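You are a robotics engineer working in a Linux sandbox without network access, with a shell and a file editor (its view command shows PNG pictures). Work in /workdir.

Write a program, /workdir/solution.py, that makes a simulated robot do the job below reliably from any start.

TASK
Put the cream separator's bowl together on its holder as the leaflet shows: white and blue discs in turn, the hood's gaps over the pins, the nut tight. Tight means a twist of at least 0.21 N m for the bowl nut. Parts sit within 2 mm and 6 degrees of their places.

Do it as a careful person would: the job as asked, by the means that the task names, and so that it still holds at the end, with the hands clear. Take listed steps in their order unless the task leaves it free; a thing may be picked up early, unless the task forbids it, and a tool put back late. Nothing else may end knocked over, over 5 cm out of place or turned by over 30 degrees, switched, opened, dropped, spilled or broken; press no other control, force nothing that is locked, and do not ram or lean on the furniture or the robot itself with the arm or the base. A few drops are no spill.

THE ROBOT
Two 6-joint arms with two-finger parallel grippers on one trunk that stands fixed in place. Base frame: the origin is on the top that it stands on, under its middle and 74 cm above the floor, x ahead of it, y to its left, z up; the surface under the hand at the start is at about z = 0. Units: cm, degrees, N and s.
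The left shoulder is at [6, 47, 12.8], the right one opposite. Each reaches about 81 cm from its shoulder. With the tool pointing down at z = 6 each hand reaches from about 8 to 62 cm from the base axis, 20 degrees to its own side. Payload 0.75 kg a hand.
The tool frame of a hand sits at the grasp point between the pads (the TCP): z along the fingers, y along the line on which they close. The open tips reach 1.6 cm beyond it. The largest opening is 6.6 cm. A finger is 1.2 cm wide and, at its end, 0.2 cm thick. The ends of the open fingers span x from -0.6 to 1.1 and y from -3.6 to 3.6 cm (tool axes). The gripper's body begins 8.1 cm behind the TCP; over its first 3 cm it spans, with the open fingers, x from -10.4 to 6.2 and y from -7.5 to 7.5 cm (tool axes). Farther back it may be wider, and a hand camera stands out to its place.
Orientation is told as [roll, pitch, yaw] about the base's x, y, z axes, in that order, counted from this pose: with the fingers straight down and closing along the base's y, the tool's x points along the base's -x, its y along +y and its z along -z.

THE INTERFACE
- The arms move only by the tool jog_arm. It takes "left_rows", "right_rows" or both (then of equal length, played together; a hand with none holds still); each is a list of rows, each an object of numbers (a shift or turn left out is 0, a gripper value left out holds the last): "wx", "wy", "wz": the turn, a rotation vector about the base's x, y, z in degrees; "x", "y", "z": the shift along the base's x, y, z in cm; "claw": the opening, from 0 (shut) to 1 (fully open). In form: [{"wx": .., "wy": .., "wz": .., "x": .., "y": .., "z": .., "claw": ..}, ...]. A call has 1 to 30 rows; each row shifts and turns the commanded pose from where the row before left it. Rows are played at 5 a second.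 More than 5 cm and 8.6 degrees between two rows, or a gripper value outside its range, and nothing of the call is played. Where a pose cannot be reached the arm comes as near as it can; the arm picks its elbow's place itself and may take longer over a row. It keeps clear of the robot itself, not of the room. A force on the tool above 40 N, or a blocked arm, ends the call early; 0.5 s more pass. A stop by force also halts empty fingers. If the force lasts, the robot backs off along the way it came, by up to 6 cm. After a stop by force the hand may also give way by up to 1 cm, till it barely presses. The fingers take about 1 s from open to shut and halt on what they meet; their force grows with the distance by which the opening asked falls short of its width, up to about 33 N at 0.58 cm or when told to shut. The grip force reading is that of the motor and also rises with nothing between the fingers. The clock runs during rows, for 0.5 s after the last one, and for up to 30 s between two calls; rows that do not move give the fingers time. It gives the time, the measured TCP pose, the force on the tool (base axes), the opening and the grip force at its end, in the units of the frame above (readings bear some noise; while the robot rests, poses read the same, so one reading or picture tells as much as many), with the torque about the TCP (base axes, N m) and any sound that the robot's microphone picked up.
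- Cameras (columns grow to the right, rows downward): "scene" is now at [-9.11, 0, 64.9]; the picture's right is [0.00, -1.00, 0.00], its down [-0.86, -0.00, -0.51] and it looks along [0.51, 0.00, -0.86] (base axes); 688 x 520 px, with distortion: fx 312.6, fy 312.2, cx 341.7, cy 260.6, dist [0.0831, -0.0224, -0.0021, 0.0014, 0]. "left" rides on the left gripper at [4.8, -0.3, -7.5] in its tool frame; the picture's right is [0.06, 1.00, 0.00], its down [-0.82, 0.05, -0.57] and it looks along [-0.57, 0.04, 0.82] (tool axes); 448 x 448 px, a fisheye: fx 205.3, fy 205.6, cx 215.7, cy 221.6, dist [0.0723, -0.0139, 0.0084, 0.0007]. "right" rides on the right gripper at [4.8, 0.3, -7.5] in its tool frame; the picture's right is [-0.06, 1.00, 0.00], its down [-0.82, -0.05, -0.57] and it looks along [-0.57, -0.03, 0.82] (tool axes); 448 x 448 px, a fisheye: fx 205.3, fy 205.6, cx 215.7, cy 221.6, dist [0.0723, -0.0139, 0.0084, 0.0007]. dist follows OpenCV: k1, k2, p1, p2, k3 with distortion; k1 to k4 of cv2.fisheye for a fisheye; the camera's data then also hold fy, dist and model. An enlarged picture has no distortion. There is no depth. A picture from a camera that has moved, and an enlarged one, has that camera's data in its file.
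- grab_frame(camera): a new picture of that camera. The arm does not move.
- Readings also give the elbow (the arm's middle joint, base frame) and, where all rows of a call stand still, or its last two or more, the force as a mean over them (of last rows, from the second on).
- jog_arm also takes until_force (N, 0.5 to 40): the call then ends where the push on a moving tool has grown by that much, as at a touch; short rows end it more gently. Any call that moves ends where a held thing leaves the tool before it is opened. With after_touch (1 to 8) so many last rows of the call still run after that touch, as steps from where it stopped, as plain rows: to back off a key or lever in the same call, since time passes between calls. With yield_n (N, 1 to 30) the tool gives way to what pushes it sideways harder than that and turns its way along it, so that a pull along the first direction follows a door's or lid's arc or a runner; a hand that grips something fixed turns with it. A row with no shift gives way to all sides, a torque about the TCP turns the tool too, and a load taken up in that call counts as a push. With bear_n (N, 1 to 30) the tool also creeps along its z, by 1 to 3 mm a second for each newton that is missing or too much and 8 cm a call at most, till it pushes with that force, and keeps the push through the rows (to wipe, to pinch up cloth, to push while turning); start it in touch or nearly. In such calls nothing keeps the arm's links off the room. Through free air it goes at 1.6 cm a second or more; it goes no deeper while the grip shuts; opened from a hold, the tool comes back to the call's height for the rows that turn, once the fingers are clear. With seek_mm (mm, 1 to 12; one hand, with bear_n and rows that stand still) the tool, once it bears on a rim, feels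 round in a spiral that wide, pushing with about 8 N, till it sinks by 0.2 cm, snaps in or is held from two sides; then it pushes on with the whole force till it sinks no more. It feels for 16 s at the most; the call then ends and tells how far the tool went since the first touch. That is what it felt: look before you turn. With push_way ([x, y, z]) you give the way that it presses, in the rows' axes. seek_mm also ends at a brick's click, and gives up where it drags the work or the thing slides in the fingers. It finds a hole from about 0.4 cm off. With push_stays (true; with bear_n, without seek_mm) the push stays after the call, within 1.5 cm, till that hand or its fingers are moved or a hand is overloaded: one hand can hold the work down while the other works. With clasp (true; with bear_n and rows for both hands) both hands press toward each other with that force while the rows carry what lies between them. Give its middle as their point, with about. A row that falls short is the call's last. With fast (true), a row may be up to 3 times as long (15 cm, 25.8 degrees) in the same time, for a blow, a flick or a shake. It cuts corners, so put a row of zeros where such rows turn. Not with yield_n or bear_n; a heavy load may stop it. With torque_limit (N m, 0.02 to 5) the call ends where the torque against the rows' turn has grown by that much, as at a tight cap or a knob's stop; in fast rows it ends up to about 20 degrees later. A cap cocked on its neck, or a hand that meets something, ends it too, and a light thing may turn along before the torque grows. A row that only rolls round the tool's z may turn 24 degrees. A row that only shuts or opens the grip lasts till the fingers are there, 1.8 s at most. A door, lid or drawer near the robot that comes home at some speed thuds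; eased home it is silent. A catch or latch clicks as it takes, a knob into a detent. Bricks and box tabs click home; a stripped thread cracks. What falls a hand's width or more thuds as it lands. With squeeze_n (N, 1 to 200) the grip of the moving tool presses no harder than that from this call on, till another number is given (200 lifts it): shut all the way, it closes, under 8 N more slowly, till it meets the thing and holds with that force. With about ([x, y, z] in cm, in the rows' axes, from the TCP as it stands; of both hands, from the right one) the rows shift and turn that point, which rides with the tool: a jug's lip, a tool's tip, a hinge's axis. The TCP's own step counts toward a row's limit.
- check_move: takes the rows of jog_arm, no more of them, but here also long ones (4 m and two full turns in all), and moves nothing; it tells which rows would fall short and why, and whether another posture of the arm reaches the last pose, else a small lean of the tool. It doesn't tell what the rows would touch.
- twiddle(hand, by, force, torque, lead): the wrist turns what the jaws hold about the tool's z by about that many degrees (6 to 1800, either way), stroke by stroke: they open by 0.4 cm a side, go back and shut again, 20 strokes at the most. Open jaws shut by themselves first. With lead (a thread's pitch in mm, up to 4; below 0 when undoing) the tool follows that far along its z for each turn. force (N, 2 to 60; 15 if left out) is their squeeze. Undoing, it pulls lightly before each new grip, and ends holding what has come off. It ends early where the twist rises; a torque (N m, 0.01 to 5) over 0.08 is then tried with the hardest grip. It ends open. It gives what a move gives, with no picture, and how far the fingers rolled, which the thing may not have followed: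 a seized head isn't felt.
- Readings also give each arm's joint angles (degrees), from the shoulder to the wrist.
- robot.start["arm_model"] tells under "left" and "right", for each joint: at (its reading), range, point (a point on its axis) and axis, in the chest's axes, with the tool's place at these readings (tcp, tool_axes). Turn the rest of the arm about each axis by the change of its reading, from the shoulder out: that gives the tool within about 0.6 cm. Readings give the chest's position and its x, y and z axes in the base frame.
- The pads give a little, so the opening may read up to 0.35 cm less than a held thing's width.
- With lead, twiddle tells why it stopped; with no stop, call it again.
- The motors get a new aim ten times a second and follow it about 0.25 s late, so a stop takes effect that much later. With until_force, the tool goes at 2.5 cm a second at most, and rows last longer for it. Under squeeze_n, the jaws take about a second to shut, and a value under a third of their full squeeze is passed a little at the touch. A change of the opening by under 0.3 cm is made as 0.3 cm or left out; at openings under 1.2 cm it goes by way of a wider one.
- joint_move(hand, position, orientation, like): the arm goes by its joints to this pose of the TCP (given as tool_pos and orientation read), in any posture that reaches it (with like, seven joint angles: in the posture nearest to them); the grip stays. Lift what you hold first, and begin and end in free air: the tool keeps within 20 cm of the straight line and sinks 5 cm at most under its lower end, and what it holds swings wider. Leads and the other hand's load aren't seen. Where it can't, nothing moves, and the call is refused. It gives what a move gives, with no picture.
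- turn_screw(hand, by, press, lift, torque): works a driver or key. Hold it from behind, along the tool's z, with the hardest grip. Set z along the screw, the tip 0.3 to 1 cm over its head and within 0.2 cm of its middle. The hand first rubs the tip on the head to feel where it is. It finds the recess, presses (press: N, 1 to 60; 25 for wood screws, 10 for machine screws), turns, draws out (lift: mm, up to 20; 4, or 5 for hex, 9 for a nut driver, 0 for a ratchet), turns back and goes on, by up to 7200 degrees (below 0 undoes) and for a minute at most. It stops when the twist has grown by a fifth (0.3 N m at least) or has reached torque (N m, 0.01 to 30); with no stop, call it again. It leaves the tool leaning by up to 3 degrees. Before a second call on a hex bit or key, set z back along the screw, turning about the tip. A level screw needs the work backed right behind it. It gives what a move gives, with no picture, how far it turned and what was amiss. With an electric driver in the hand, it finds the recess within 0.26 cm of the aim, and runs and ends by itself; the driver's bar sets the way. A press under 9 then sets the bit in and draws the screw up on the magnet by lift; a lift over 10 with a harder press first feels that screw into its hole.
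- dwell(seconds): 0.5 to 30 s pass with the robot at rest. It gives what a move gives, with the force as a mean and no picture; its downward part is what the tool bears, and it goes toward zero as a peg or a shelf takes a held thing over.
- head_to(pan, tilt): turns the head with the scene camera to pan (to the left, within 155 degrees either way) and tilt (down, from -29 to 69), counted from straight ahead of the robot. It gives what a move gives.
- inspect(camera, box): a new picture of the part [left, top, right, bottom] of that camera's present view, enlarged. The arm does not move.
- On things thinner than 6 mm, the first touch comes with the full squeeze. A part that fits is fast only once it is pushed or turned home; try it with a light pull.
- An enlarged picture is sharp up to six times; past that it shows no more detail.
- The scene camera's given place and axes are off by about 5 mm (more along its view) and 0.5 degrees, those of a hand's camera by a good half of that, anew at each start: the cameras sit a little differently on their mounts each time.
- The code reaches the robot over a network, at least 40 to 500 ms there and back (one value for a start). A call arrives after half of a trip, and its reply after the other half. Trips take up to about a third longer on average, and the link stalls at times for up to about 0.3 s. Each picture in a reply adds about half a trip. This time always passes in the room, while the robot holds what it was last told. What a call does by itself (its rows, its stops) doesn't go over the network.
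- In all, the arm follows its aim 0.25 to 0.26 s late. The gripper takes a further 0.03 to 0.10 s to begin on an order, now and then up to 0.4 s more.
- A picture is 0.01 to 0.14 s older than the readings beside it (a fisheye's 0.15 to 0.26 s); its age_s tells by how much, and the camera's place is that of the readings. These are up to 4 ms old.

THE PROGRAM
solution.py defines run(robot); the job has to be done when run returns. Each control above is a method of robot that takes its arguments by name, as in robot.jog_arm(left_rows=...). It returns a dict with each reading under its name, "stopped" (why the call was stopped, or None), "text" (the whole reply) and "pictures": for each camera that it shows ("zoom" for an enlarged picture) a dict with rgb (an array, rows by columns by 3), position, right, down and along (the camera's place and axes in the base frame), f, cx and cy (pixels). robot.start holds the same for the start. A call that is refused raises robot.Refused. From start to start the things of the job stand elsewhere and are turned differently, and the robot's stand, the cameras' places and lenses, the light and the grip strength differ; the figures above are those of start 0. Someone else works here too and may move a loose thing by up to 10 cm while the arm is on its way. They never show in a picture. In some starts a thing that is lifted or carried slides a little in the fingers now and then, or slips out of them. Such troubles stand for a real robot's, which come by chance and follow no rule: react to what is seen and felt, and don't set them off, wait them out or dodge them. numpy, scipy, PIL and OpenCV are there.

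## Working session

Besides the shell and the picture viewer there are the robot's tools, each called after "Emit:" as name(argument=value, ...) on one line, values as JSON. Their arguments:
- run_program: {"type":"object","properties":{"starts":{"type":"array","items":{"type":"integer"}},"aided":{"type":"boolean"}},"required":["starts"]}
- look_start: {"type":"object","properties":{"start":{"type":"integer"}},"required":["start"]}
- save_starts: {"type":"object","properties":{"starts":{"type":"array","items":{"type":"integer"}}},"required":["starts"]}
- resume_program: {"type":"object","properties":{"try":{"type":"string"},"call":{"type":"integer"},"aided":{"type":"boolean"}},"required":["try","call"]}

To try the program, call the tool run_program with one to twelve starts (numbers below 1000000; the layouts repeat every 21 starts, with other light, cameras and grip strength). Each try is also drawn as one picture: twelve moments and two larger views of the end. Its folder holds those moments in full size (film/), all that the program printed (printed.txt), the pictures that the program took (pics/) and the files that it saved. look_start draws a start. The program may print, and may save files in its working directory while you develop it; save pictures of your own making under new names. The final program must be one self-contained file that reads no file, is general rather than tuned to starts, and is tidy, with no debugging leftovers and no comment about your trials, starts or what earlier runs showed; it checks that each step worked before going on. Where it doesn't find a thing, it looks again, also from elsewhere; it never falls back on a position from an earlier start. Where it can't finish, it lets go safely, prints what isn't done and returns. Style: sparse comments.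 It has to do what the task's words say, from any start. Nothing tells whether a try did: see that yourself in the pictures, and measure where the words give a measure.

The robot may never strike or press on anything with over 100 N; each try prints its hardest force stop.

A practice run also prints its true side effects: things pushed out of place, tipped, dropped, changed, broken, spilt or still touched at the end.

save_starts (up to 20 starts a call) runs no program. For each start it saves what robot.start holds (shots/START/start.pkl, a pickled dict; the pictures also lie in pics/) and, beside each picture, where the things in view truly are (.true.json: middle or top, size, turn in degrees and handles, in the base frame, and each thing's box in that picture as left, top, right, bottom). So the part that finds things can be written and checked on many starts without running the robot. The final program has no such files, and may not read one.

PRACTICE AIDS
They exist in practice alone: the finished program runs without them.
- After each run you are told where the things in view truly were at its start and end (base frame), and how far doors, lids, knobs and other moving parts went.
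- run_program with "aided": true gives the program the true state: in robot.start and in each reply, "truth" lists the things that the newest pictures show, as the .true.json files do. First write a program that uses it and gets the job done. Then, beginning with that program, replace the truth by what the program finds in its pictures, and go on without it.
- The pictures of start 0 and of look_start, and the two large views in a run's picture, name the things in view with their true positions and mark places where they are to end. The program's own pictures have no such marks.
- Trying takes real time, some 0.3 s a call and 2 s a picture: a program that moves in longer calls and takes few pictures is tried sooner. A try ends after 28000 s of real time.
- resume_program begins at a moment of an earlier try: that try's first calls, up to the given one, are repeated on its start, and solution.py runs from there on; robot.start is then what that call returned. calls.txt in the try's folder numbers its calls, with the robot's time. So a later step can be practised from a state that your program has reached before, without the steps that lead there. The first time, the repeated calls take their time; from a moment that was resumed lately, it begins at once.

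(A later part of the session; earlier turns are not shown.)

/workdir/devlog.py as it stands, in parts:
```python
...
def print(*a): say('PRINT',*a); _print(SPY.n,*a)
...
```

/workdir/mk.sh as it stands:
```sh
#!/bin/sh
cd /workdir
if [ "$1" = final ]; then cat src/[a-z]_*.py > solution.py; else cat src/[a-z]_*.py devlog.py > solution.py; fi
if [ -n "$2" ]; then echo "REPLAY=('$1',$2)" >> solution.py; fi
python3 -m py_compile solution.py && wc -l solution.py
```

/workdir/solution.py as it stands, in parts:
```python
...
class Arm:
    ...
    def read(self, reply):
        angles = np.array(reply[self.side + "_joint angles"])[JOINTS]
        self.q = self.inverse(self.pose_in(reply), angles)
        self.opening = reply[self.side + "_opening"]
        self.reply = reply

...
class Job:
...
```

View /workdir/pics/a.png

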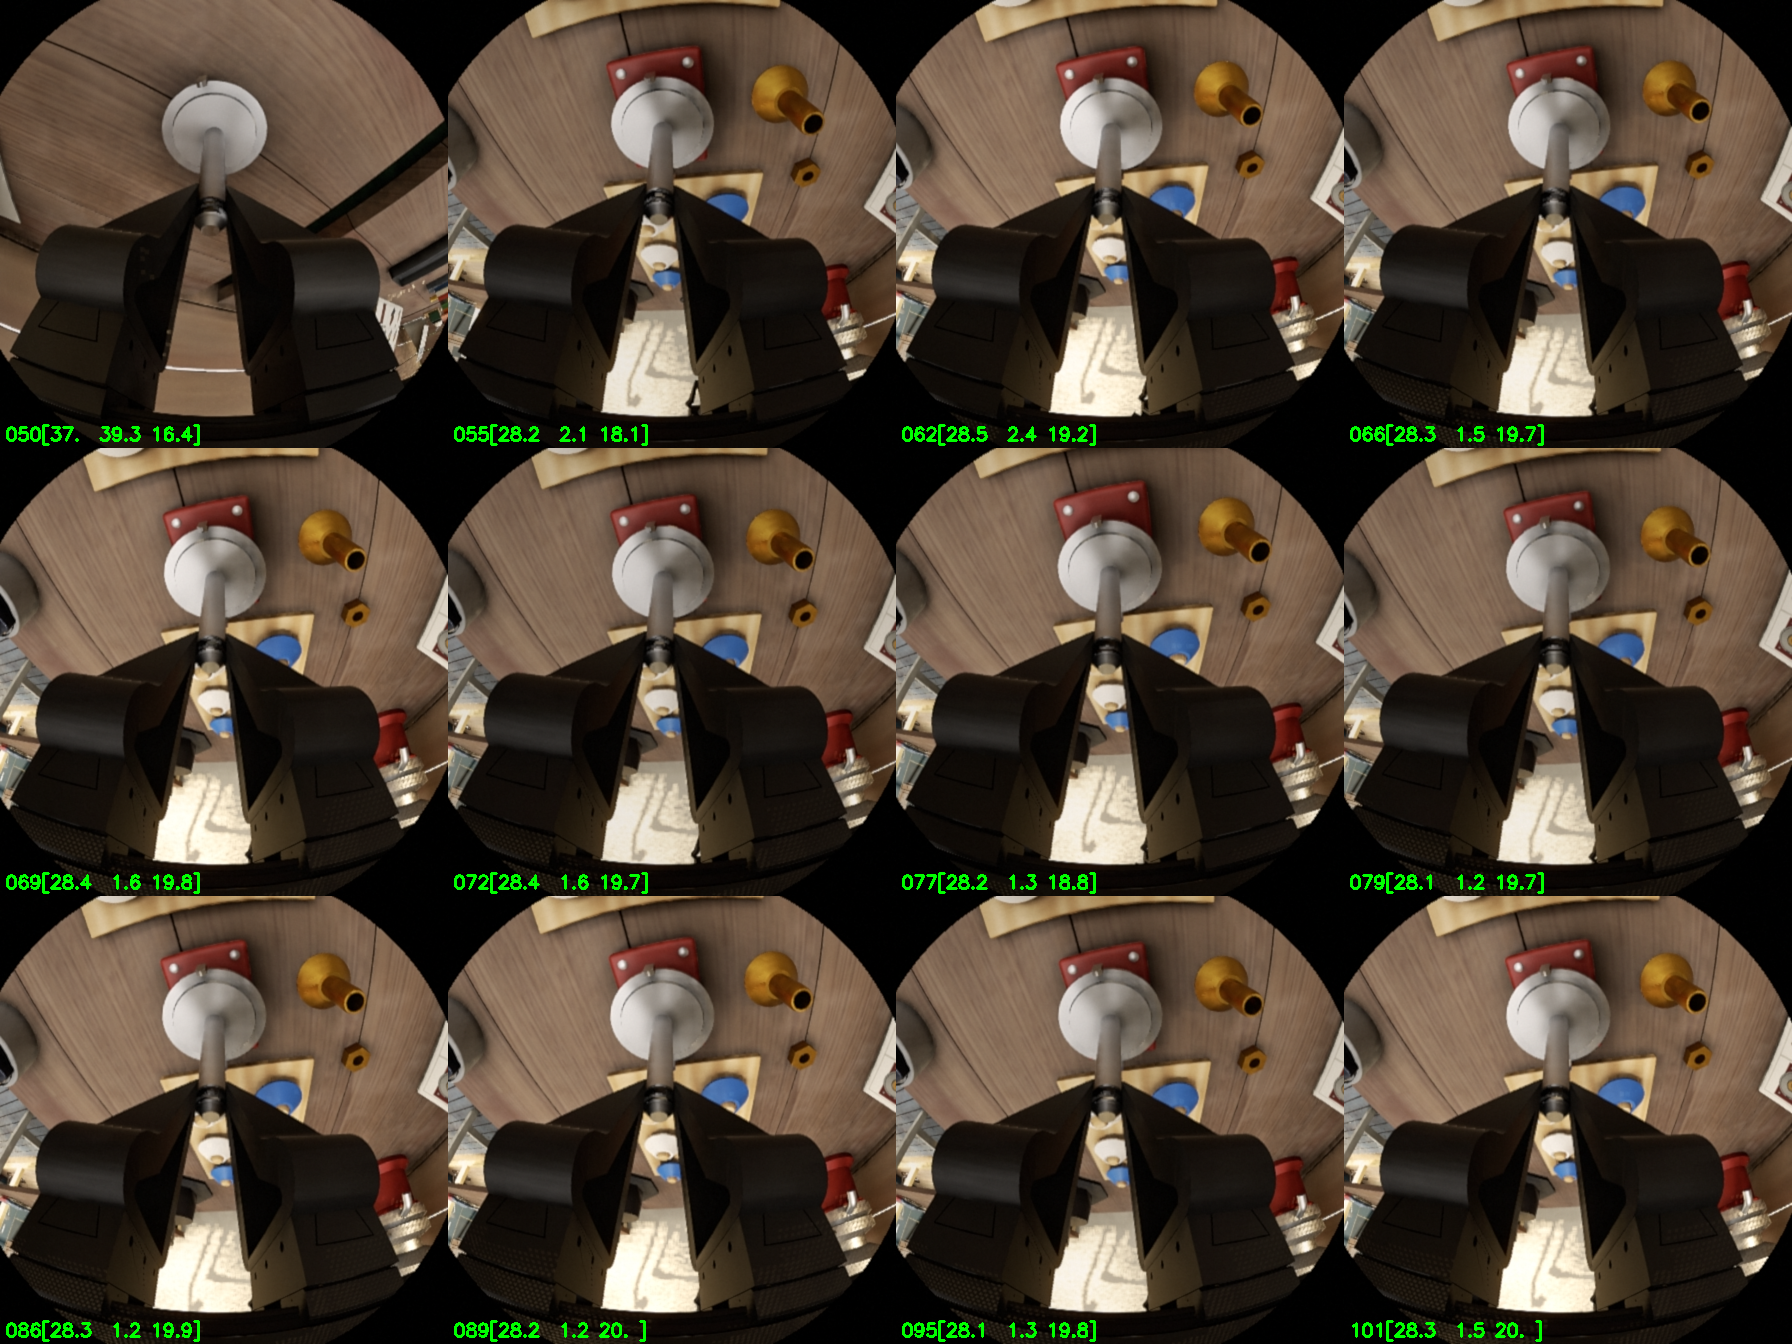

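```bash
cd /workdir && export OMP_NUM_THREADS=1 && cat > fault3.py <<'E'

_seated=Job.seated; DENY={'base':2,'ring':2,'cone':1,'white disc':5,'hood':2,'nut':2}
def seated(s,arm,view,part,others,eased):
    r=_seated(s,arm,view,part,others,eased)
    if DENY.get(part.kind.name,0)>0:
        DENY[part.kind.name]-=1; print('denied',part.kind.name,'really',r,round(float(part.support),2)); part.support=0.0; return False
    return r
Job.seated=seated
E
./mk.sh && cat fault3.py >> solution.py && python3 -m py_compile solution.py && tail -n 30 devlog.py | cut -c1-200
```

```text
2027 solution.py
    f=[l for l in LOG[-40:] if l['tag']=='fit' and l['bodies'][0][0]=='holder'][-1]; seen=sum(b[4] for b in f['bodies']); g=gap(arm.T,arm.forward(arm.q+arm.offset)[0])
    say(f'watch#{f["n"]} seen {seen} sup {sum(b[4]*b[3] for b in f["bodies"])/max(seen,1):.2f} jump {deg(norm(g[:3])):.1f} {g[3:]}',*(['| held',tell(arm.held,arm.T@arm.held.T)] if arm.held else []))
around(Job,'watch',_watch)
around(Job,'sight',lambda s,r,arm,part,reach: say('sight',reach,tell(part,part.T)))
around(Job,'see_nut',lambda s,r,arm,nut,turn: say('nut',tell(nut,nut.T)))
around(Job,'within_reach',lambda s,r,arm,way: r or say('unreachable',arm.side,round(deg(arm.twist(way[-1]))),np.round(arm.wrist_angles(way[-1])),way[-1][:3,3]))
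around(Job,'choose_grip',lambda s,r,part,habit: say('grip',part.kind.name,r and f'{r[0].side} twist {deg(wrap(r[1]-r[0].bearing(part.p))):.0f} lean {r[2]}'))
around(Job,'pick',lambda s,r,part: say('picked',s.arm.opening,s.arm.held and (tell(s.arm.held,s.arm.T@s.arm.held.T),s.arm.held.p)))
around(Job,'calibrate',lambda s,r,arm: say('calibrated',arm.side,arm.offset,[(b[0],round(float(b[3]),2),int(b[4])) for b in [l for l in LOG if l['tag']=='fit'][-1]['bodies']],round(deg(yaw_of(s.room.h
around(Job,'lower',lambda s,r,arm,z,turn=0: say(f'lowered to {z:.2f} {turn}:',r and round(r,2),arm.reply[arm.side+'_wrist_force']))
around(Room,'survey',lambda s,r,pan=0: say('survey',pan,s.holder.p,*[f'{b.kind.name} {b.support:.2f} {b.p.round(1)} t{tilt_of(b.T):.0f}' for b in s.parts if 'disc' not in b.kind.name or not b.sure or 
around(Arm,'claw',lambda s,r,o,f=None: say('claw',o,s.opening,s.reply[s.side+'_finger_force']))
around(Arm,'roll',lambda s,r,a,*b,**k: say(f'roll {a:.0f} twist {deg(s.twist(s.T)):.0f}',s.opening,s.reply[s.side+'_wrist_force'],s.reply[s.side+'_wrist_torque']))
def _rs(s,r,arm,view,part,others,play):
    tr={t['name']:np.array(t['centre']) for t in SPY.truth or []}
    if part.shape is RING: say('ring seated',r,(part.p-s.room.holder.p)[:2],f'L {part.support:.2f}',*(['true',(tr['sealing ring']-tr['bowl base'])[:2],tr['sealing ring'][2]] if 'sealing ring' in tr an
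    else: say('seated',r,tell(part,part.T),'sup',[l for l in LOG if l['tag']=='fit'][-1]['bodies'][0][3])
around(Job,'seated',_rs)
around(Job,'ease_ring',lambda s,r,ring: say('eased ring',s.arm.side))
around(Job,'set_down',lambda s,r,arm: say('put back',s.taken.p,round(tilt_of(s.taken.T))))
around(Job,'free_spot',lambda s,r,arm: say('spot',r and (r[0][:3,3],round(deg(arm.twist(r[0]))),np.round(arm.wrist_angles(r[0])),r[1],np.round(righting(arm.held.T)))))
_run=run
def run(robot):
    global SPY
    SPY=Spy(robot,globals().get('REPLAY')); t0=time.process_time()
    try: _run(SPY)
    except Exception: print(traceback.format_exc()[-700:])
    finally:
        OUT.close(); open('log.txt','w').write('\n'.join(TXT)+'\n'); _print(f'end: {SPY.n} calls {SPY.t:.0f}s cpu {time.process_time()-t0:.0f}')
around(Job,'ease_disc',lambda s,r,arm,seat,aside: say('eased disc',aside))
```

Emit:
run_program(starts=[543,536], aided=true)

```text
start 543: the program ran to its end; ended at 1181 s after 698 calls; force stops 0; side effects: none; picture: runs/034_start543/film.png
truly, at the start (base frame, cm): bowl base middle [46.1, 39.6, 5.3], turned -175.0 degrees; sealing ring middle [29.0, -52.3, 1.5], turned -94.0 degrees; distributor cone middle [8.9, 23.1, 2.9], turned 37.0 degrees; white disc middle [32.4, 8.2, 3.0], turned -83.0 degrees; blue disc middle [23.3, -36.6, 3.0], turned -93.0 degrees; white disc middle [41.6, 9.2, 3.0], turned -83.0 degrees; blue disc middle [31.4, 17.3, 3.0], turned -83.0 degrees; white disc middle [23.7, -27.4, 3.0], turned -93.0 degrees; blue disc middle [33.3, -18.6, 3.0], turned -93.0 degrees; white disc middle [24.1, -18.2, 3.0], turned -93.0 degrees; blue disc middle [30.3, 26.4, 3.0], turned -83.0 degrees; white disc middle [40.5, 18.3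, 3.0], turned -83.0 degrees; red top disc middle [32.9, -27.8, 3.7], turned -93.0 degrees; bowl hood middle [51.3, -25.0, 3.6], turned -137.0 degrees; bowl nut middle [35.1, -61.8, 0.7], turned -40.0 degrees; drying board middle [36.0, 17.8, 2.3], turned -83.0 degrees
truly, at the end (base frame, cm): bowl base middle [26.5, -5.0, 6.7], turned 87.0 degrees; sealing ring middle [26.5, -4.9, 3.4], turned -24.0 degrees; distributor cone middle [26.5, -5.0, 6.4], turned 48.0 degrees; white disc middle [26.5, -4.9, 5.9], turned -103.0 degrees; blue disc middle [26.4, -5.0, 5.6], turned -57.0 degrees; white disc middle [26.5, -5.1, 6.6], turned -105.0 degrees; blue disc middle [26.4, -5.0, 6.3], turned -103.0 degrees; white disc middle [26.4, -5.0, 5.2], turned -79.0 degrees; blue disc middle [26.4, -5.0, 4.9], turned -78.0 degrees; white disc middle [26.4, -5.0, 4.6], turned -81.0 degrees; blue disc middle [26.5, -5.0, 7.0], turned -103.0 degrees; white disc middle [26.5, -5.0, 7.3], turned -114.0 degrees; red top disc middle [26.5, -5.0, 8.4], turned -70.0 degrees; bowl hood middle [26.5, -5.0, 7.2], turned -95.0 degrees; bowl nut middle [26.5, -5.0, 11.4], turned 13.0 degrees; ring rest middle [29.0, -52.3, 0.7], turned -94.0 degrees
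59 denied base really True 0.54
65 denied base really True 0.61
106 denied ring really True 0.87
109 denied ring really True 0.55
136 denied cone really True 0.77
176 denied white disc really True 0.92
183 denied white disc really True 0.92
190 denied white disc really True 0.94
197 denied white disc really True 0.92
199 denied white disc really True 0.94
511 denied hood really True 0.81
514 denied hood really True 0.79
552 denied nut really True 0.76
555 denied nut really True 0.75
end: 698 calls 1181s cpu 92

start 536: the program ran to its end; ended at 1182 s after 711 calls; force stops 0; side effects: none; picture: runs/034_start536/film.png
truly, at the start (base frame, cm): bowl base middle [12.3, 35.0, 5.2], turned -112.0 degrees; sealing ring middle [18.9, -56.5, 1.5], turned -105.0 degrees; distributor cone middle [35.0, 32.0, 2.9], turned -25.0 degrees; white disc middle [24.7, 1.7, 3.0], turned -99.0 degrees; blue disc middle [25.6, -41.7, 3.0], turned -77.0 degrees; white disc middle [33.8, 0.3, 3.0], turned -99.0 degrees; blue disc middle [26.1, 10.8, 3.0], turned -99.0 degrees; white disc middle [23.5, -32.7, 3.0], turned -77.0 degrees; blue disc middle [30.3, -21.7, 3.0], turned -77.0 degrees; white disc middle [21.4, -23.8, 3.0], turned -77.0 degrees; blue disc middle [27.5, 19.9, 3.0], turned -99.0 degrees; white disc middle [35.2, 9.4, 3.0], turned -99.0 degrees; red top disc middle [32.4, -30.6, 3.7], turned -77.0 degrees; bowl hood middle [31.6, -60.0, 3.6], turned -77.0 degrees; bowl nut middle [40.5, -54.4, 0.7], turned 175.0 degrees; drying board middle [30.7, 10.1, 2.3], turned -99.0 degrees
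truly, at the end (base frame, cm): bowl base middle [21.5, -10.0, 6.7], turned 87.0 degrees; sealing ring middle [21.6, -10.1, 3.4], turned -2.0 degrees; distributor cone middle [21.5, -10.0, 6.4], turned -103.0 degrees; white disc middle [21.5, -9.9, 5.9], turned -83.0 degrees; blue disc middle [21.5, -10.0, 5.6], turned -32.0 degrees; white disc middle [21.5, -9.9, 6.6], turned -83.0 degrees; blue disc middle [21.5, -9.9, 6.3], turned -93.0 degrees; white disc middle [21.5, -10.0, 5.2], turned -73.0 degrees; blue disc middle [21.5, -10.0, 4.9], turned -74.0 degrees; white disc middle [21.6, -10.0, 4.6], turned -83.0 degrees; blue disc middle [21.6, -9.9, 7.0], turned -135.0 degrees; white disc middle [21.6, -10.0, 7.3], turned -149.0 degrees; red top disc middle [21.6, -10.0, 8.4], turned -41.0 degrees; bowl hood middle [21.6, -10.0, 7.2], turned 87.0 degrees; bowl nut middle [21.5, -10.0, 11.4], turned -105.0 degrees; ring rest middle [18.7, -56.5, 0.7], turned -105.0 degrees
57 denied base really True 0.65
63 denied base really True 0.7
102 denied ring really False 0.87
105 denied ring really True 0.85
151 denied cone really True 0.75
193 denied white disc really True 0.98
203 denied white disc really True 0.98
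210 denied white disc really True 0.97
218 denied white disc really True 0.98
220 denied white disc really True 0.95
535 denied hood really True 0.84
538 denied hood really True 0.85
576 denied nut really True 0.82
579 denied nut really True 0.86
end: 711 calls 1182s cpu 94
```

```bash
cd /workdir && cat mk.sh && ./mk.sh final && wc solution.py && python -c "import ast;ast.parse(open('solution.py').read())" && diff solution.py final_032.py
```

```text
#!/bin/sh
cd /workdir
if [ "$1" = final ]; then cat src/[a-z]_*.py > solution.py; else cat src/[a-z]_*.py devlog.py > solution.py; fi
if [ -n "$2" ]; then echo "REPLAY=('$1',$2)" >> solution.py; fi
python3 -m py_compile solution.py && wc -l solution.py
1925 solution.py
 1925 11994 93689 solution.py
616,617c616,617
<     side = unit(np.cross(np.roll(core, 1, 0) - np.roll(core, -1, 0), core - view.T[:3, 3]))
<     tones = np.array([view.sample(view.tone, view.project(core + k * side)) for k in (-0.45, -0.32, 0, 0.32, 0.45)])
---
>     side = 0.45 * unit(np.cross(np.roll(core, 1, 0) - np.roll(core, -1, 0), core - view.T[:3, 3]))
>     left, middle, right = (view.sample(view.tone, view.project(core + k * side)) for k in (-1, 0, 1))
619c619
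<     ridge = ramp((np.minimum(tones[:2].max(0), tones[3:].max(0)) - tones[2]).max(1), 0.2, 1.2)
---
>     ridge = ramp((np.minimum(left, right) - middle).max(1), 0.2, 1.2)
1761c1761
<     def check_seat(self, arm, eased=0, turns=(70, -70)):
---
>     def check_seat(self, arm, eased=0):
1776c1776
<                 return self.check_seat(self.arm, eased + 1, turns)
---
>                 return self.check_seat(self.arm, eased + 1)
1779,1783c1779
<                 return self.check_seat(arm, eased + 1, turns)
<             if turns:
<                 arm = self.nearest(seat)
<                 self.travel(arm, frame(heading(arm.bearing(seat) + rad(turns[0])), (*seat[:2], 16)), FULL_OPENING)
<                 return self.check_seat(arm, eased, turns[1:])
---
>                 return self.check_seat(arm, eased + 1)
```

Emit:
run_program(starts=[648,632,641,633,639,640,646,645,650,637,647,630])

```text
start 648: the program ran to its end; ended at 1080 s after 594 calls; force stops 0; side effects: none; picture: runs/035_start648/film.png
truly, at the start (base frame, cm): bowl base middle [46.1, 39.6, 5.3], turned -175.0 degrees; sealing ring middle [29.0, -52.3, 1.5], turned -94.0 degrees; distributor cone middle [8.9, 23.1, 2.9], turned 37.0 degrees; white disc middle [32.4, 8.2, 3.0], turned -83.0 degrees; blue disc middle [23.3, -36.6, 3.0], turned -93.0 degrees; white disc middle [41.6, 9.2, 3.0], turned -83.0 degrees; blue disc middle [31.4, 17.3, 3.0], turned -83.0 degrees; white disc middle [23.7, -27.4, 3.0], turned -93.0 degrees; blue disc middle [33.3, -18.6, 3.0], turned -93.0 degrees; white disc middle [24.1, -18.2, 3.0], turned -93.0 degrees; blue disc middle [30.3, 26.4, 3.0], turned -83.0 degrees; white disc middle [40.5, 18.3, 3.0], turned -83.0 degrees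; red top disc middle [32.9, -27.8, 3.7], turned -93.0 degrees; bowl hood middle [51.3, -25.0, 3.6], turned -137.0 degrees; bowl nut middle [35.1, -61.8, 0.7], turned -40.0 degrees; drying board middle [36.0, 17.8, 2.3], turned -83.0 degrees
truly, at the end (base frame, cm): bowl base middle [26.5, -5.0, 6.7], turned 87.0 degrees; sealing ring middle [26.5, -5.0, 3.4], turned -24.0 degrees; distributor cone middle [26.5, -5.0, 6.4], turned 44.0 degrees; white disc middle [26.5, -5.0, 4.6], turned -106.0 degrees; blue disc middle [26.5, -5.0, 7.0], turned -62.0 degrees; white disc middle [26.5, -5.0, 5.2], turned -106.0 degrees; blue disc middle [26.6, -5.0, 4.9], turned -108.0 degrees; white disc middle [26.5, -5.0, 7.3], turned -82.0 degrees; blue disc middle [26.5, -5.0, 6.3], turned -68.0 degrees; white disc middle [26.5, -5.0, 6.6], turned -90.0 degrees; blue disc middle [26.5, -5.0, 5.6], turned -106.0 degrees; white disc middle [26.5, -5.0, 5.9], turned -116.0 degrees; red top disc middle [26.5, -5.0, 8.4], turned -70.0 degrees; bowl hood middle [26.5, -4.9, 7.2], turned -94.0 degrees; bowl nut middle [26.5, -5.0, 11.4], turned 15.0 degrees; ring rest middle [29.0, -52.3, 0.7], turned -94.0 degrees

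start 632: the program ran to its end; ended at 1027 s after 655 calls; force stops 0; side effects: none; picture: runs/035_start632/film.png
truly, at the start (base frame, cm): bowl base middle [14.4, 30.0, 5.5], turned 121.0 degrees; sealing ring middle [27.5, -51.9, 1.5], turned -88.0 degrees; distributor cone middle [13.3, 8.2, 2.9], turned -16.0 degrees; white disc middle [28.2, 8.8, 3.0], turned -86.0 degrees; blue disc middle [20.6, -36.9, 3.0], turned -87.0 degrees; white disc middle [37.4, 9.3, 3.0], turned -86.0 degrees; blue disc middle [27.6, 18.0, 3.0], turned -86.0 degrees; white disc middle [20.1, -27.7, 3.0], turned -87.0 degrees; blue disc middle [28.8, -18.1, 3.0], turned -87.0 degrees; white disc middle [19.6, -18.6, 3.0], turned -87.0 degrees; blue disc middle [27.1, 27.1, 3.0], turned -86.0 degrees; white disc middle [36.8, 18.5, 3.0], turned -86.0 degrees; red top disc middle [29.3, -27.3, 3.7], turned -87.0 degrees; bowl hood middle [41.2, -25.3, 3.6], turned -166.0 degrees; bowl nut middle [42.8, -42.6, 0.7], turned 74.0 degrees; drying board middle [32.2, 18.2, 2.3], turned -86.0 degrees
truly, at the end (base frame, cm): bowl base middle [26.5, -5.0, 6.7], turned 87.0 degrees; sealing ring middle [26.4, -5.0, 3.4], turned -17.0 degrees; distributor cone middle [26.5, -5.0, 6.4], turned -34.0 degrees; white disc middle [26.5, -5.0, 5.9], turned -98.0 degrees; blue disc middle [26.5, -5.0, 5.6], turned -173.0 degrees; white disc middle [26.4, -5.1, 6.6], turned -109.0 degrees; blue disc middle [26.5, -5.0, 6.3], turned -108.0 degrees; white disc middle [26.5, -5.0, 5.2], turned -84.0 degrees; blue disc middle [26.5, -5.0, 4.9], turned -84.0 degrees; white disc middle [26.4, -5.1, 4.6], turned -84.0 degrees; blue disc middle [26.4, -5.0, 7.0],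 turned -119.0 degrees; white disc middle [26.5, -5.0, 7.3], turned -120.0 degrees; red top disc middle [26.5, -5.0, 8.4], turned -67.0 degrees; bowl hood middle [26.4, -5.0, 7.2], turned -93.0 degrees; bowl nut middle [26.5, -5.0, 11.4], turned 72.0 degrees; ring rest middle [27.4, -51.9, 0.7], turned -88.0 degrees

start 641: the program ran to its end; ended at 1326 s after 651 calls; force stops 0; side effects: none; picture: runs/035_start641/film.png
truly, at the start (base frame, cm): bowl base middle [12.3, 35.0, 5.2], turned -112.0 degrees; sealing ring middle [18.9, -56.5, 1.5], turned -105.0 degrees; distributor cone middle [35.0, 32.0, 2.9], turned -25.0 degrees; white disc middle [24.7, 1.7, 3.0], turned -99.0 degrees; blue disc middle [25.6, -41.7, 3.0], turned -77.0 degrees; white disc middle [33.8, 0.3, 3.0], turned -99.0 degrees; blue disc middle [26.1, 10.8, 3.0], turned -99.0 degrees; white disc middle [23.5, -32.7, 3.0], turned -77.0 degrees; blue disc middle [30.3, -21.7, 3.0], turned -77.0 degrees; white disc middle [21.4, -23.8, 3.0], turned -77.0 degrees; blue disc middle [27.5, 19.9, 3.0], turned -99.0 degrees; white disc middle [35.2, 9.4, 3.0], turned -99.0 degrees; red top disc middle [32.4, -30.6, 3.7], turned -77.0 degrees; bowl hood middle [31.6, -60.0, 3.6], turned -77.0 degrees; bowl nut middle [40.5, -54.4, 0.7], turned 175.0 degrees; drying board middle [30.7, 10.1, 2.3], turned -99.0 degrees
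truly, at the end (base frame, cm): bowl base middle [21.5, -10.0, 6.7], turned 88.0 degrees; sealing ring middle [21.5, -10.1, 3.4], turned 2.0 degrees; distributor cone middle [21.5, -9.9, 6.4], turned -103.0 degrees; white disc middle [21.5, -10.0, 4.6], turned -82.0 degrees; blue disc middle [21.5, -9.9, 5.6], turned -61.0 degrees; white disc middle [21.5, -10.0, 6.6], turned -93.0 degrees; blue disc middle [21.4, -9.9, 6.3], turned -94.0 degrees; white disc middle [21.4, -9.9, 5.9], turned -51.0 degrees; blue disc middle [21.5, -10.0, 4.9], turned -11.0 degrees; white disc middle [21.4, -9.9, 5.2], turned -81.0 degrees; blue disc middle [21.5, -9.9, 7.0], turned -133.0 degrees; white disc middle [21.5, -10.0, 7.3], turned -151.0 degrees; red top disc middle [21.5, -9.9, 8.4], turned -42.0 degrees; bowl hood middle [21.6, -9.9, 7.2], turned 87.0 degrees; bowl nut middle [21.5, -10.0, 11.4], turned -103.0 degrees; ring rest middle [18.8, -56.4, 0.7], turned -105.0 degrees

start 633: the program ran to its end; ended at 1228 s after 679 calls; force stops 0; side effects: none; picture: runs/035_start633/film.png
truly, at the start (base frame, cm): bowl base middle [24.0, 53.7, 5.3], turned -178.0 degrees; sealing ring middle [19.8, -39.4, 1.5], turned -118.0 degrees; distributor cone middle [41.1, 41.2, 3.4], turned 152.0 degrees; white disc middle [25.9, 17.7, 3.0], turned -100.0 degrees; blue disc middle [23.8, -24.8, 3.0], turned -93.0 degrees; white disc middle [34.9, 16.2, 3.0], turned -100.0 degrees; blue disc middle [27.4, 26.8, 3.0], turned -100.0 degrees; white disc middle [24.3, -15.6, 3.0], turned -93.0 degrees; blue disc middle [33.9, -6.8, 3.0], turned -93.0 degrees; white disc middle [24.7, -6.4, 3.0], turned -93.0 degrees; blue disc middle [29.0, 35.9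, 3.0], turned -100.0 degrees; white disc middle [36.5, 25.2, 3.0], turned -100.0 degrees; red top disc middle [33.4, -16.0, 3.7], turned -93.0 degrees; bowl hood middle [37.8, -27.9, 4.3], turned -79.0 degrees; drying board middle [28.9, -15.8, 2.3], turned -93.0 degrees; bowl rest middle [26.7, 47.5, 1.0], turned -88.0 degrees
truly, at the end (base frame, cm): bowl base middle [26.5, 5.0, 6.7], turned 87.0 degrees; bowl hood middle [26.5, 5.0, 7.2], turned -93.0 degrees; bowl nut middle [26.5, 5.0, 11.4], turned -40.0 degrees; bowl rest middle [26.7, 47.5, 1.0], turned -88.0 degrees; ring rest middle [20.0, -39.4, 0.7], turned -115.0 degrees; drying board middle [31.9, 26.0, 2.3], turned -100.0 degrees

start 639: the program ran to its end; ended at 1146 s after 670 calls; force stops 0; side effects: none; picture: runs/035_start639/film.png
truly, at the start (base frame, cm): bowl base middle [26.3, 44.3, 5.3], turned -5.0 degrees; sealing ring middle [30.9, -54.9, 1.5], turned -60.0 degrees; distributor cone middle [43.7, 14.4, 2.9], turned -88.0 degrees; white disc middle [15.6, 4.0, 3.0], turned -102.0 degrees; blue disc middle [21.0, -41.9, 3.0], turned -90.0 degrees; white disc middle [24.6, 2.0, 3.0], turned -102.0 degrees; blue disc middle [17.5, 13.0, 3.0], turned -102.0 degrees; white disc middle [21.0, -32.7, 3.0], turned -90.0 degrees; blue disc middle [30.2, -23.5, 3.0], turned -90.0 degrees; white disc middle [21.0, -23.5, 3.0], turned -90.0 degrees; blue disc middle [19.5, 22.0, 3.0], turned -102.0 degrees; white disc middle [26.5, 11.0, 3.0], turned -102.0 degrees; red top disc middle [30.2, -32.7, 3.7], turned -90.0 degrees; bowl hood middle [33.4, -11.6, 3.6], turned 7.0 degrees; drying board middle [22.0, 12.0, 2.3], turned -102.0 degrees; leaflet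 middle [53.4, -14.7, 13.3], turned -77.0 degrees
truly, at the end (base frame, cm): bowl base middle [21.5, -10.0, 6.7], turned -93.0 degrees; bowl hood middle [21.4, -9.9, 7.2], turned 87.0 degrees; bowl nut middle [21.5, -10.0, 11.4], turned 75.0 degrees; ring rest middle [30.7, -55.1, 0.7], turned -60.0 degrees; drying board middle [25.6, -32.7, 2.3], turned -90.0 degrees; bowl rest middle [21.5, 33.0, 1.0], turned -90.0 degrees; scrap tray middle [28.0, 90.0, 1.4], turned -90.0 degrees

start 640: the program ran to its end; ended at 1096 s after 684 calls; force stops 0; side effects: none; picture: runs/035_start640/film.png
truly, at the start (base frame, cm): bowl base middle [17.4, 55.6, 5.3], turned -113.0 degrees; sealing ring middle [39.1, -37.5, 1.5], turned -111.0 degrees; distributor cone middle [36.7, 43.5, 3.4], turned -144.0 degrees; white disc middle [28.4, 17.0, 3.0], turned -84.0 degrees; blue disc middle [25.8, -25.7, 3.0], turned -90.0 degrees; white disc middle [37.6, 18.0, 3.0], turned -84.0 degrees; blue disc middle [27.4, 26.1, 3.0], turned -84.0 degrees; white disc middle [25.8, -16.5, 3.0], turned -90.0 degrees; blue disc middle [34.9, -7.3, 3.0], turned -90.0 degrees; white disc middle [25.7, -7.3, 3.0], turned -90.0 degrees; blue disc middle [26.4, 35.3, 3.0], turned -84.0 degrees; white disc middle [36.5, 27.2, 3.0], turned -84.0 degrees; red top disc middle [35.0, -16.5, 3.7], turned -90.0 degrees; bowl hood middle [46.5, -18.5, 3.6], turned -61.0 degrees; bowl nut middle [14.8, -33.0, 0.7], turned 153.0 degrees; drying board middle [32.0, 26.6, 2.3], turned -84.0 degrees
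truly, at the end (base frame, cm): bowl base middle [26.5, 5.0, 6.7], turned 87.0 degrees; bowl hood middle [26.6, 5.1, 7.2], turned -94.0 degrees; bowl nut middle [26.5, 5.0, 11.4], turned -102.0 degrees; bowl rest middle [26.5, 48.0, 1.0], turned -90.0 degrees; ring rest middle [39.0, -37.5, 0.7], turned -111.0 degrees; drying board middle [32.0, 26.7, 2.3], turned -84.0 degrees
Setback: the right arm was stopped: stopped in row 6 (right hand): the held thing left the tool; the commanded pose is now the measured one
Setback: the nut is not in its seat

start 646: the program ran to its end; ended at 1100 s after 713 calls; force stops 0; side effects: none; picture: runs/035_start646/film.png
truly, at the start (base frame, cm): bowl base middle [31.2, 36.3, 5.3], turned -116.0 degrees; sealing ring middle [19.0, -56.5, 1.5], turned -68.0 degrees; distributor cone middle [38.2, 9.9, 2.9], turned -82.0 degrees; white disc middle [15.3, 3.0, 3.0], turned -96.0 degrees; blue disc middle [22.4, -42.2, 3.0], turned -93.0 degrees; white disc middle [24.5, 2.1, 3.0], turned -96.0 degrees; blue disc middle [16.3, 12.2, 3.0], turned -96.0 degrees; white disc middle [22.8, -33.0, 3.0], turned -93.0 degrees; blue disc middle [32.4, -24.3, 3.0], turned -93.0 degrees; white disc middle [23.2, -23.8, 3.0], turned -93.0 degrees; blue disc middle [17.2, 21.3, 3.0], turned -96.0 degrees; white disc middle [25.4, 11.2, 3.0], turned -96.0 degrees; red top disc middle [32.0, -33.5, 3.7], turned -93.0 degrees; bowl hood middle [31.5, -48.3, 4.5], turned -94.0 degrees; bowl nut middle [44.5, -35.8, 0.7], turned -89.0 degrees; drying board middle [20.8, 11.7, 2.3], turned -96.0 degrees
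truly, at the end (base frame, cm): bowl base middle [21.5, -10.0, 6.7], turned -93.0 degrees; sealing ring middle [21.5, -10.1, 3.4], turned 30.0 degrees; distributor cone middle [21.6, -10.1, 6.4], turned -129.0 degrees; white disc middle [21.5, -10.1, 6.6], turned -110.0 degrees; blue disc middle [21.6, -10.1, 5.6], turned -48.0 degrees; white disc middle [21.6, -10.1, 4.6], turned -57.0 degrees; blue disc middle [21.6, -10.1, 6.3], turned -104.0 degrees; white disc middle [21.6, -10.1, 5.9], turned -68.0 degrees; blue disc middle [21.6, -10.1, 4.9], turned -69.0 degrees; white disc middle [21.6, -10.1, 5.2], turned -98.0 degrees; blue disc middle [21.6, -10.0, 7.0], turned -67.0 degrees; red top disc middle [21.6, -10.0, 8.4], turned -55.0 degrees; bowl hood middle [21.5, -10.0, 7.2], turned 87.0 degrees; bowl nut middle [21.5, -10.0, 11.4], turned -42.0 degrees; ring rest middle [18.9, -56.4, 0.7], turned -67.0 degrees; drying board middle [27.3, -33.2, 2.3], turned -92.0 degrees

start 645: the program ran to its end; ended at 1184 s after 733 calls; force stops 0; side effects: none; picture: runs/035_start645/film.png
truly, at the start (base frame, cm): bowl base middle [25.7, 58.7, 5.3], turned 32.0 degrees; sealing ring middle [13.0, -32.4, 1.5], turned -100.0 degrees; distributor cone middle [51.9, 30.5, 2.9], turned 74.0 degrees; white disc middle [19.5, 17.6, 3.0], turned -94.0 degrees; blue disc middle [26.0, -26.9, 3.0], turned -90.0 degrees; white disc middle [28.7, 17.0, 3.0], turned -94.0 degrees; blue disc middle [20.2, 26.7, 3.0], turned -94.0 degrees; white disc middle [26.0, -17.7, 3.0], turned -90.0 degrees; blue disc middle [35.2, -8.5, 3.0], turned -90.0 degrees; white disc middle [26.0, -8.5, 3.0], turned -90.0 degrees; blue disc middle [20.8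, 35.9, 3.0], turned -94.0 degrees; white disc middle [29.3, 26.1, 3.0], turned -94.0 degrees; red top disc middle [35.2, -17.7, 3.7], turned -90.0 degrees; bowl hood middle [43.6, -33.5, 3.6], turned 26.0 degrees; bowl nut middle [15.7, -19.7, 0.7], turned 69.0 degrees; drying board middle [30.6, -17.7, 2.3], turned -90.0 degrees
truly, at the end (base frame, cm): bowl base middle [26.5, 5.0, 6.7], turned -93.0 degrees; bowl hood middle [26.6, 5.1, 7.2], turned 86.0 degrees; bowl nut middle [26.5, 5.0, 11.4], turned 17.0 degrees; bowl rest middle [26.5, 48.0, 1.0], turned -90.0 degrees; ring rest middle [13.1, -32.6, 0.7], turned -100.0 degrees; drying board middle [24.7, 26.5, 2.3], turned -94.0 degrees
Setback: the white disc lies out of reach

start 650: the program ran to its end; ended at 1099 s after 711 calls; force stops 0; side effects: none; picture: runs/035_start650/film.png
truly, at the start (base frame, cm): bowl base middle [32.1, 59.3, 5.3], turned 29.0 degrees; sealing ring middle [22.8, -40.5, 1.5], turned -118.0 degrees; distributor cone middle [4.6, 29.3, 2.9], turned 26.0 degrees; white disc middle [26.7, 17.9, 3.0], turned -90.0 degrees; blue disc middle [27.4, -27.4, 3.0], turned -91.0 degrees; white disc middle [35.9, 17.9, 3.0], turned -90.0 degrees; blue disc middle [26.6, 27.1, 3.0], turned -90.0 degrees; white disc middle [27.6, -18.2, 3.0], turned -91.0 degrees; blue disc middle [37.0, -9.2, 3.0], turned -91.0 degrees; white disc middle [27.8, -9.0, 3.0], turned -91.0 degrees; blue disc middle [26.5, 36.3, 3.0], turned -90.0 degrees; white disc middle [35.8, 27.1, 3.0], turned -90.0 degrees; red top disc middle [36.8, -18.4, 3.7], turned -91.0 degrees; bowl hood middle [13.1, -27.2, 3.6], turned 105.0 degrees; bowl nut middle [57.3, -6.2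, 0.7], turned -21.0 degrees; drying board middle [32.2, -18.3, 2.3], turned -91.0 degrees
truly, at the end (base frame, cm): bowl base middle [26.5, 5.0, 6.7], turned -93.0 degrees; bowl hood middle [26.5, 5.0, 7.2], turned 86.0 degrees; bowl nut middle [26.5, 5.0, 11.4], turned -41.0 degrees; bowl rest middle [26.5, 48.0, 1.0], turned -90.0 degrees; ring rest middle [22.8, -40.5, 0.7], turned -118.0 degrees; drying board middle [31.2, 27.1, 2.3], turned -90.0 degrees; drying board middle [32.2, -18.3, 2.3], turned -91.0 degrees
Setback: the right arm was stopped: stopped in row 6 (right hand): the held thing left the tool; the commanded pose is now the measured one
Setback: the nut is not in its seat

start 637: the program ran to its end; ended at 1037 s after 625 calls; force stops 0; side effects: none; picture: runs/035_start637/film.png
truly, at the start (base frame, cm): bowl base middle [21.9, 47.4, 5.5], turned -24.0 degrees; sealing ring middle [27.9, -47.7, 1.5], turned -95.0 degrees; distributor cone middle [43.3, 28.4, 2.9], turned -30.0 degrees; white disc middle [18.2, 14.6, 3.0], turned -95.0 degrees; blue disc middle [25.5, -31.9, 3.0], turned -90.0 degrees; white disc middle [27.3, 13.8, 3.0], turned -95.0 degrees; blue disc middle [19.0, 23.7, 3.0], turned -95.0 degrees; white disc middle [25.5, -22.7, 3.0], turned -90.0 degrees; blue disc middle [34.8, -13.6, 3.0], turned -90.0 degrees; white disc middle [25.6, -13.5, 3.0], turned -90.0 degrees; blue disc middle [19.8, 32.9, 3.0], turned -95.0 degrees; white disc middle [28.1, 22.9, 3.0], turned -95.0 degrees; red top disc middle [34.7, -22.8, 3.7], turned -90.0 degrees; bowl hood middle [49.8, -41.4, 3.6], turned -100.0 degrees; bowl nut middle [48.2, -11.8, 0.7], turned -93.0 degrees; ring rest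 middle [27.9, -47.7, 0.7], turned -95.0 degrees
truly, at the end (base frame, cm): bowl base middle [26.5, 0.0, 6.7], turned -93.0 degrees; sealing ring middle [26.4, 0.0, 3.4], turned -33.0 degrees; distributor cone middle [26.5, -0.1, 6.4], turned -69.0 degrees; white disc middle [26.5, -0.1, 5.2], turned -95.0 degrees; blue disc middle [26.5, -0.1, 7.0], turned -79.0 degrees; white disc middle [26.5, -0.1, 4.6], turned -114.0 degrees; blue disc middle [26.5, 0.0, 4.9], turned -104.0 degrees; white disc middle [26.5, 0.0, 7.3], turned -87.0 degrees; blue disc middle [26.5, -0.1, 6.3], turned -67.0 degrees; white disc middle [26.5, -0.1, 6.6], turned -88.0 degrees; blue disc middle [26.5, -0.1, 5.6], turned -125.0 degrees; white disc middle [26.5, -0.1, 5.9], turned -125.0 degrees; red top disc middle [26.5, 0.0, 8.4], turned -68.0 degrees; bowl hood middle [26.6, 0.0, 7.2], turned -93.0 degrees; bowl nut middle [26.5, 0.0, 11.4], turned -119.0 degrees; ring rest middle [27.8, -47.7, 0.7], turned -95.0 degrees

start 647: the program ran to its end; ended at 1020 s after 623 calls; force stops 0; side effects: none; picture: runs/035_start647/film.png
truly, at the start (base frame, cm): bowl base middle [30.0, 48.9, 5.3], turned 35.0 degrees; sealing ring middle [25.0, -47.7, 1.5], turned -115.0 degrees; distributor cone middle [44.5, 35.2, 3.6], turned -160.0 degrees; white disc middle [31.6, 12.6, 3.0], turned -99.0 degrees; blue disc middle [24.8, -30.4, 3.0], turned -91.0 degrees; white disc middle [40.7, 11.3, 3.0], turned -99.0 degrees; blue disc middle [33.0, 21.7, 3.0], turned -99.0 degrees; white disc middle [25.0, -21.2, 3.0], turned -91.0 degrees; blue disc middle [34.4, -12.1, 3.0], turned -91.0 degrees; white disc middle [25.2, -12.0, 3.0], turned -91.0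 degrees; blue disc middle [34.3, 30.8, 3.0], turned -99.0 degrees; white disc middle [42.1, 20.4, 3.0], turned -99.0 degrees; red top disc middle [34.2, -21.3, 3.7], turned -91.0 degrees; bowl hood middle [50.0, -32.2, 3.6], turned 33.0 degrees; bowl nut middle [36.9, -41.6, 0.7], turned 68.0 degrees; drying board middle [29.6, -21.3, 2.3], turned -91.0 degrees
truly, at the end (base frame, cm): bowl base middle [26.5, 0.0, 6.7], turned -93.0 degrees; bowl hood middle [26.6, 0.0, 7.2], turned 88.0 degrees; bowl nut middle [26.5, 0.0, 11.4], turned 76.0 degrees; ring rest middle [25.2, -47.3, 0.7], turned -115.0 degrees; bowl rest middle [26.5, 43.0, 1.0], turned -90.0 degrees; drying board middle [29.6, -21.3, 2.3], turned -91.0 degrees; drying board middle [37.5, 21.1, 2.3], turned -99.0 degrees

start 630: the program ran to its end; ended at 978 s after 619 calls; force stops 0; side effects: none; picture: runs/035_start630/film.png
truly, at the start (base frame, cm): bowl base middle [3.8, 29.4, 5.3], turned 47.0 degrees; sealing ring middle [27.7, -47.7, 1.5], turned -79.0 degrees; distributor cone middle [42.8, 36.9, 2.9], turned -19.0 degrees; white disc middle [26.8, 7.3, 3.0], turned -101.0 degrees; blue disc middle [21.0, -36.2, 3.0], turned -94.0 degrees; white disc middle [35.8, 5.5, 3.0], turned -101.0 degrees; blue disc middle [28.5, 16.3, 3.0], turned -101.0 degrees; white disc middle [21.6, -27.0, 3.0], turned -94.0 degrees; blue disc middle [31.4, -18.4, 3.0], turned -94.0 degrees; white disc middle [22.3, -17.8, 3.0], turned -94.0 degrees; blue disc middle [30.2, 25.3, 3.0], turned -101.0 degrees; white disc middle [37.5, 14.6, 3.0], turned -101.0 degrees; red top disc middle [30.8, -27.6, 3.7], turned -94.0 degrees; bowl hood middle [51.7, -38.2,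 3.6], turned 53.0 degrees; bowl nut middle [39.0, -49.3, 0.7], turned 87.0 degrees; drying board middle [33.0, 15.4, 2.3], turned -101.0 degrees
truly, at the end (base frame, cm): bowl base middle [26.5, -5.0, 6.7], turned 87.0 degrees; sealing ring middle [26.5, -4.9, 3.4], turned -18.0 degrees; distributor cone middle [26.4, -5.0, 6.4], turned -80.0 degrees; white disc middle [26.5, -4.9, 4.6], turned -110.0 degrees; blue disc middle [26.5, -5.0, 7.0], turned -153.0 degrees; white disc middle [26.5, -5.0, 5.2], turned -101.0 degrees; blue disc middle [26.5, -4.9, 4.9], turned -111.0 degrees; white disc middle [26.4, -5.0, 7.3], turned -82.0 degrees; blue disc middle [26.5, -5.0, 6.3], turned -72.0 degrees; white disc middle [26.4, -5.0, 6.6], turned -91.0 degrees; blue disc middle [26.5, -5.0, 5.6], turned -141.0 degrees; white disc middle [26.5, -5.0, 5.9], turned -122.0 degrees; red top disc middle [26.4, -5.0, 8.4], turned -74.0 degrees; bowl hood middle [26.5, -4.9, 7.2], turned 86.0 degrees; bowl nut middle [26.5, -5.0, 11.4], turned 131.0 degrees; ring rest middle [27.6, -47.7, 0.7], turned -80.0 degrees
```

```bash
cd /workdir && for s in 648 632 641 633 639 640 646 645 650 637 647 630; do echo "== $s"; cat runs/035_start$s/printed.txt | tail -8; grep -i -E "twiddle|torque_limit" runs/035_start$s/calls.txt | tail -3 | cut -c1-260; done; ls runs/035_start640 runs/035_start640/film | head -40
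```

```text
== 648
== 632
== 641
== 633
== 639
== 640
Setback: the right arm was stopped: stopped in row 6 (right hand): the held thing left the tool; the commanded pose is now the measured one
Setback: the nut is not in its seat
== 646
== 645
Setback: the white disc lies out of reach
== 650
Setback: the right arm was stopped: stopped in row 6 (right hand): the held thing left the tool; the commanded pose is now the measured one
Setback: the nut is not in its seat
== 637
== 647
== 630
runs/035_start640:
calls.txt
film
film.png
pics
printed.txt
solution.py

runs/035_start640/film:
00_0s.png
01_62s.png
02_98s.png
03_130s.png
04_192s.png
05_272s.png
06_380s.png
07_522s.png
08_717s.png
09_826s.png
10_964s.png
11_1096s.png
```

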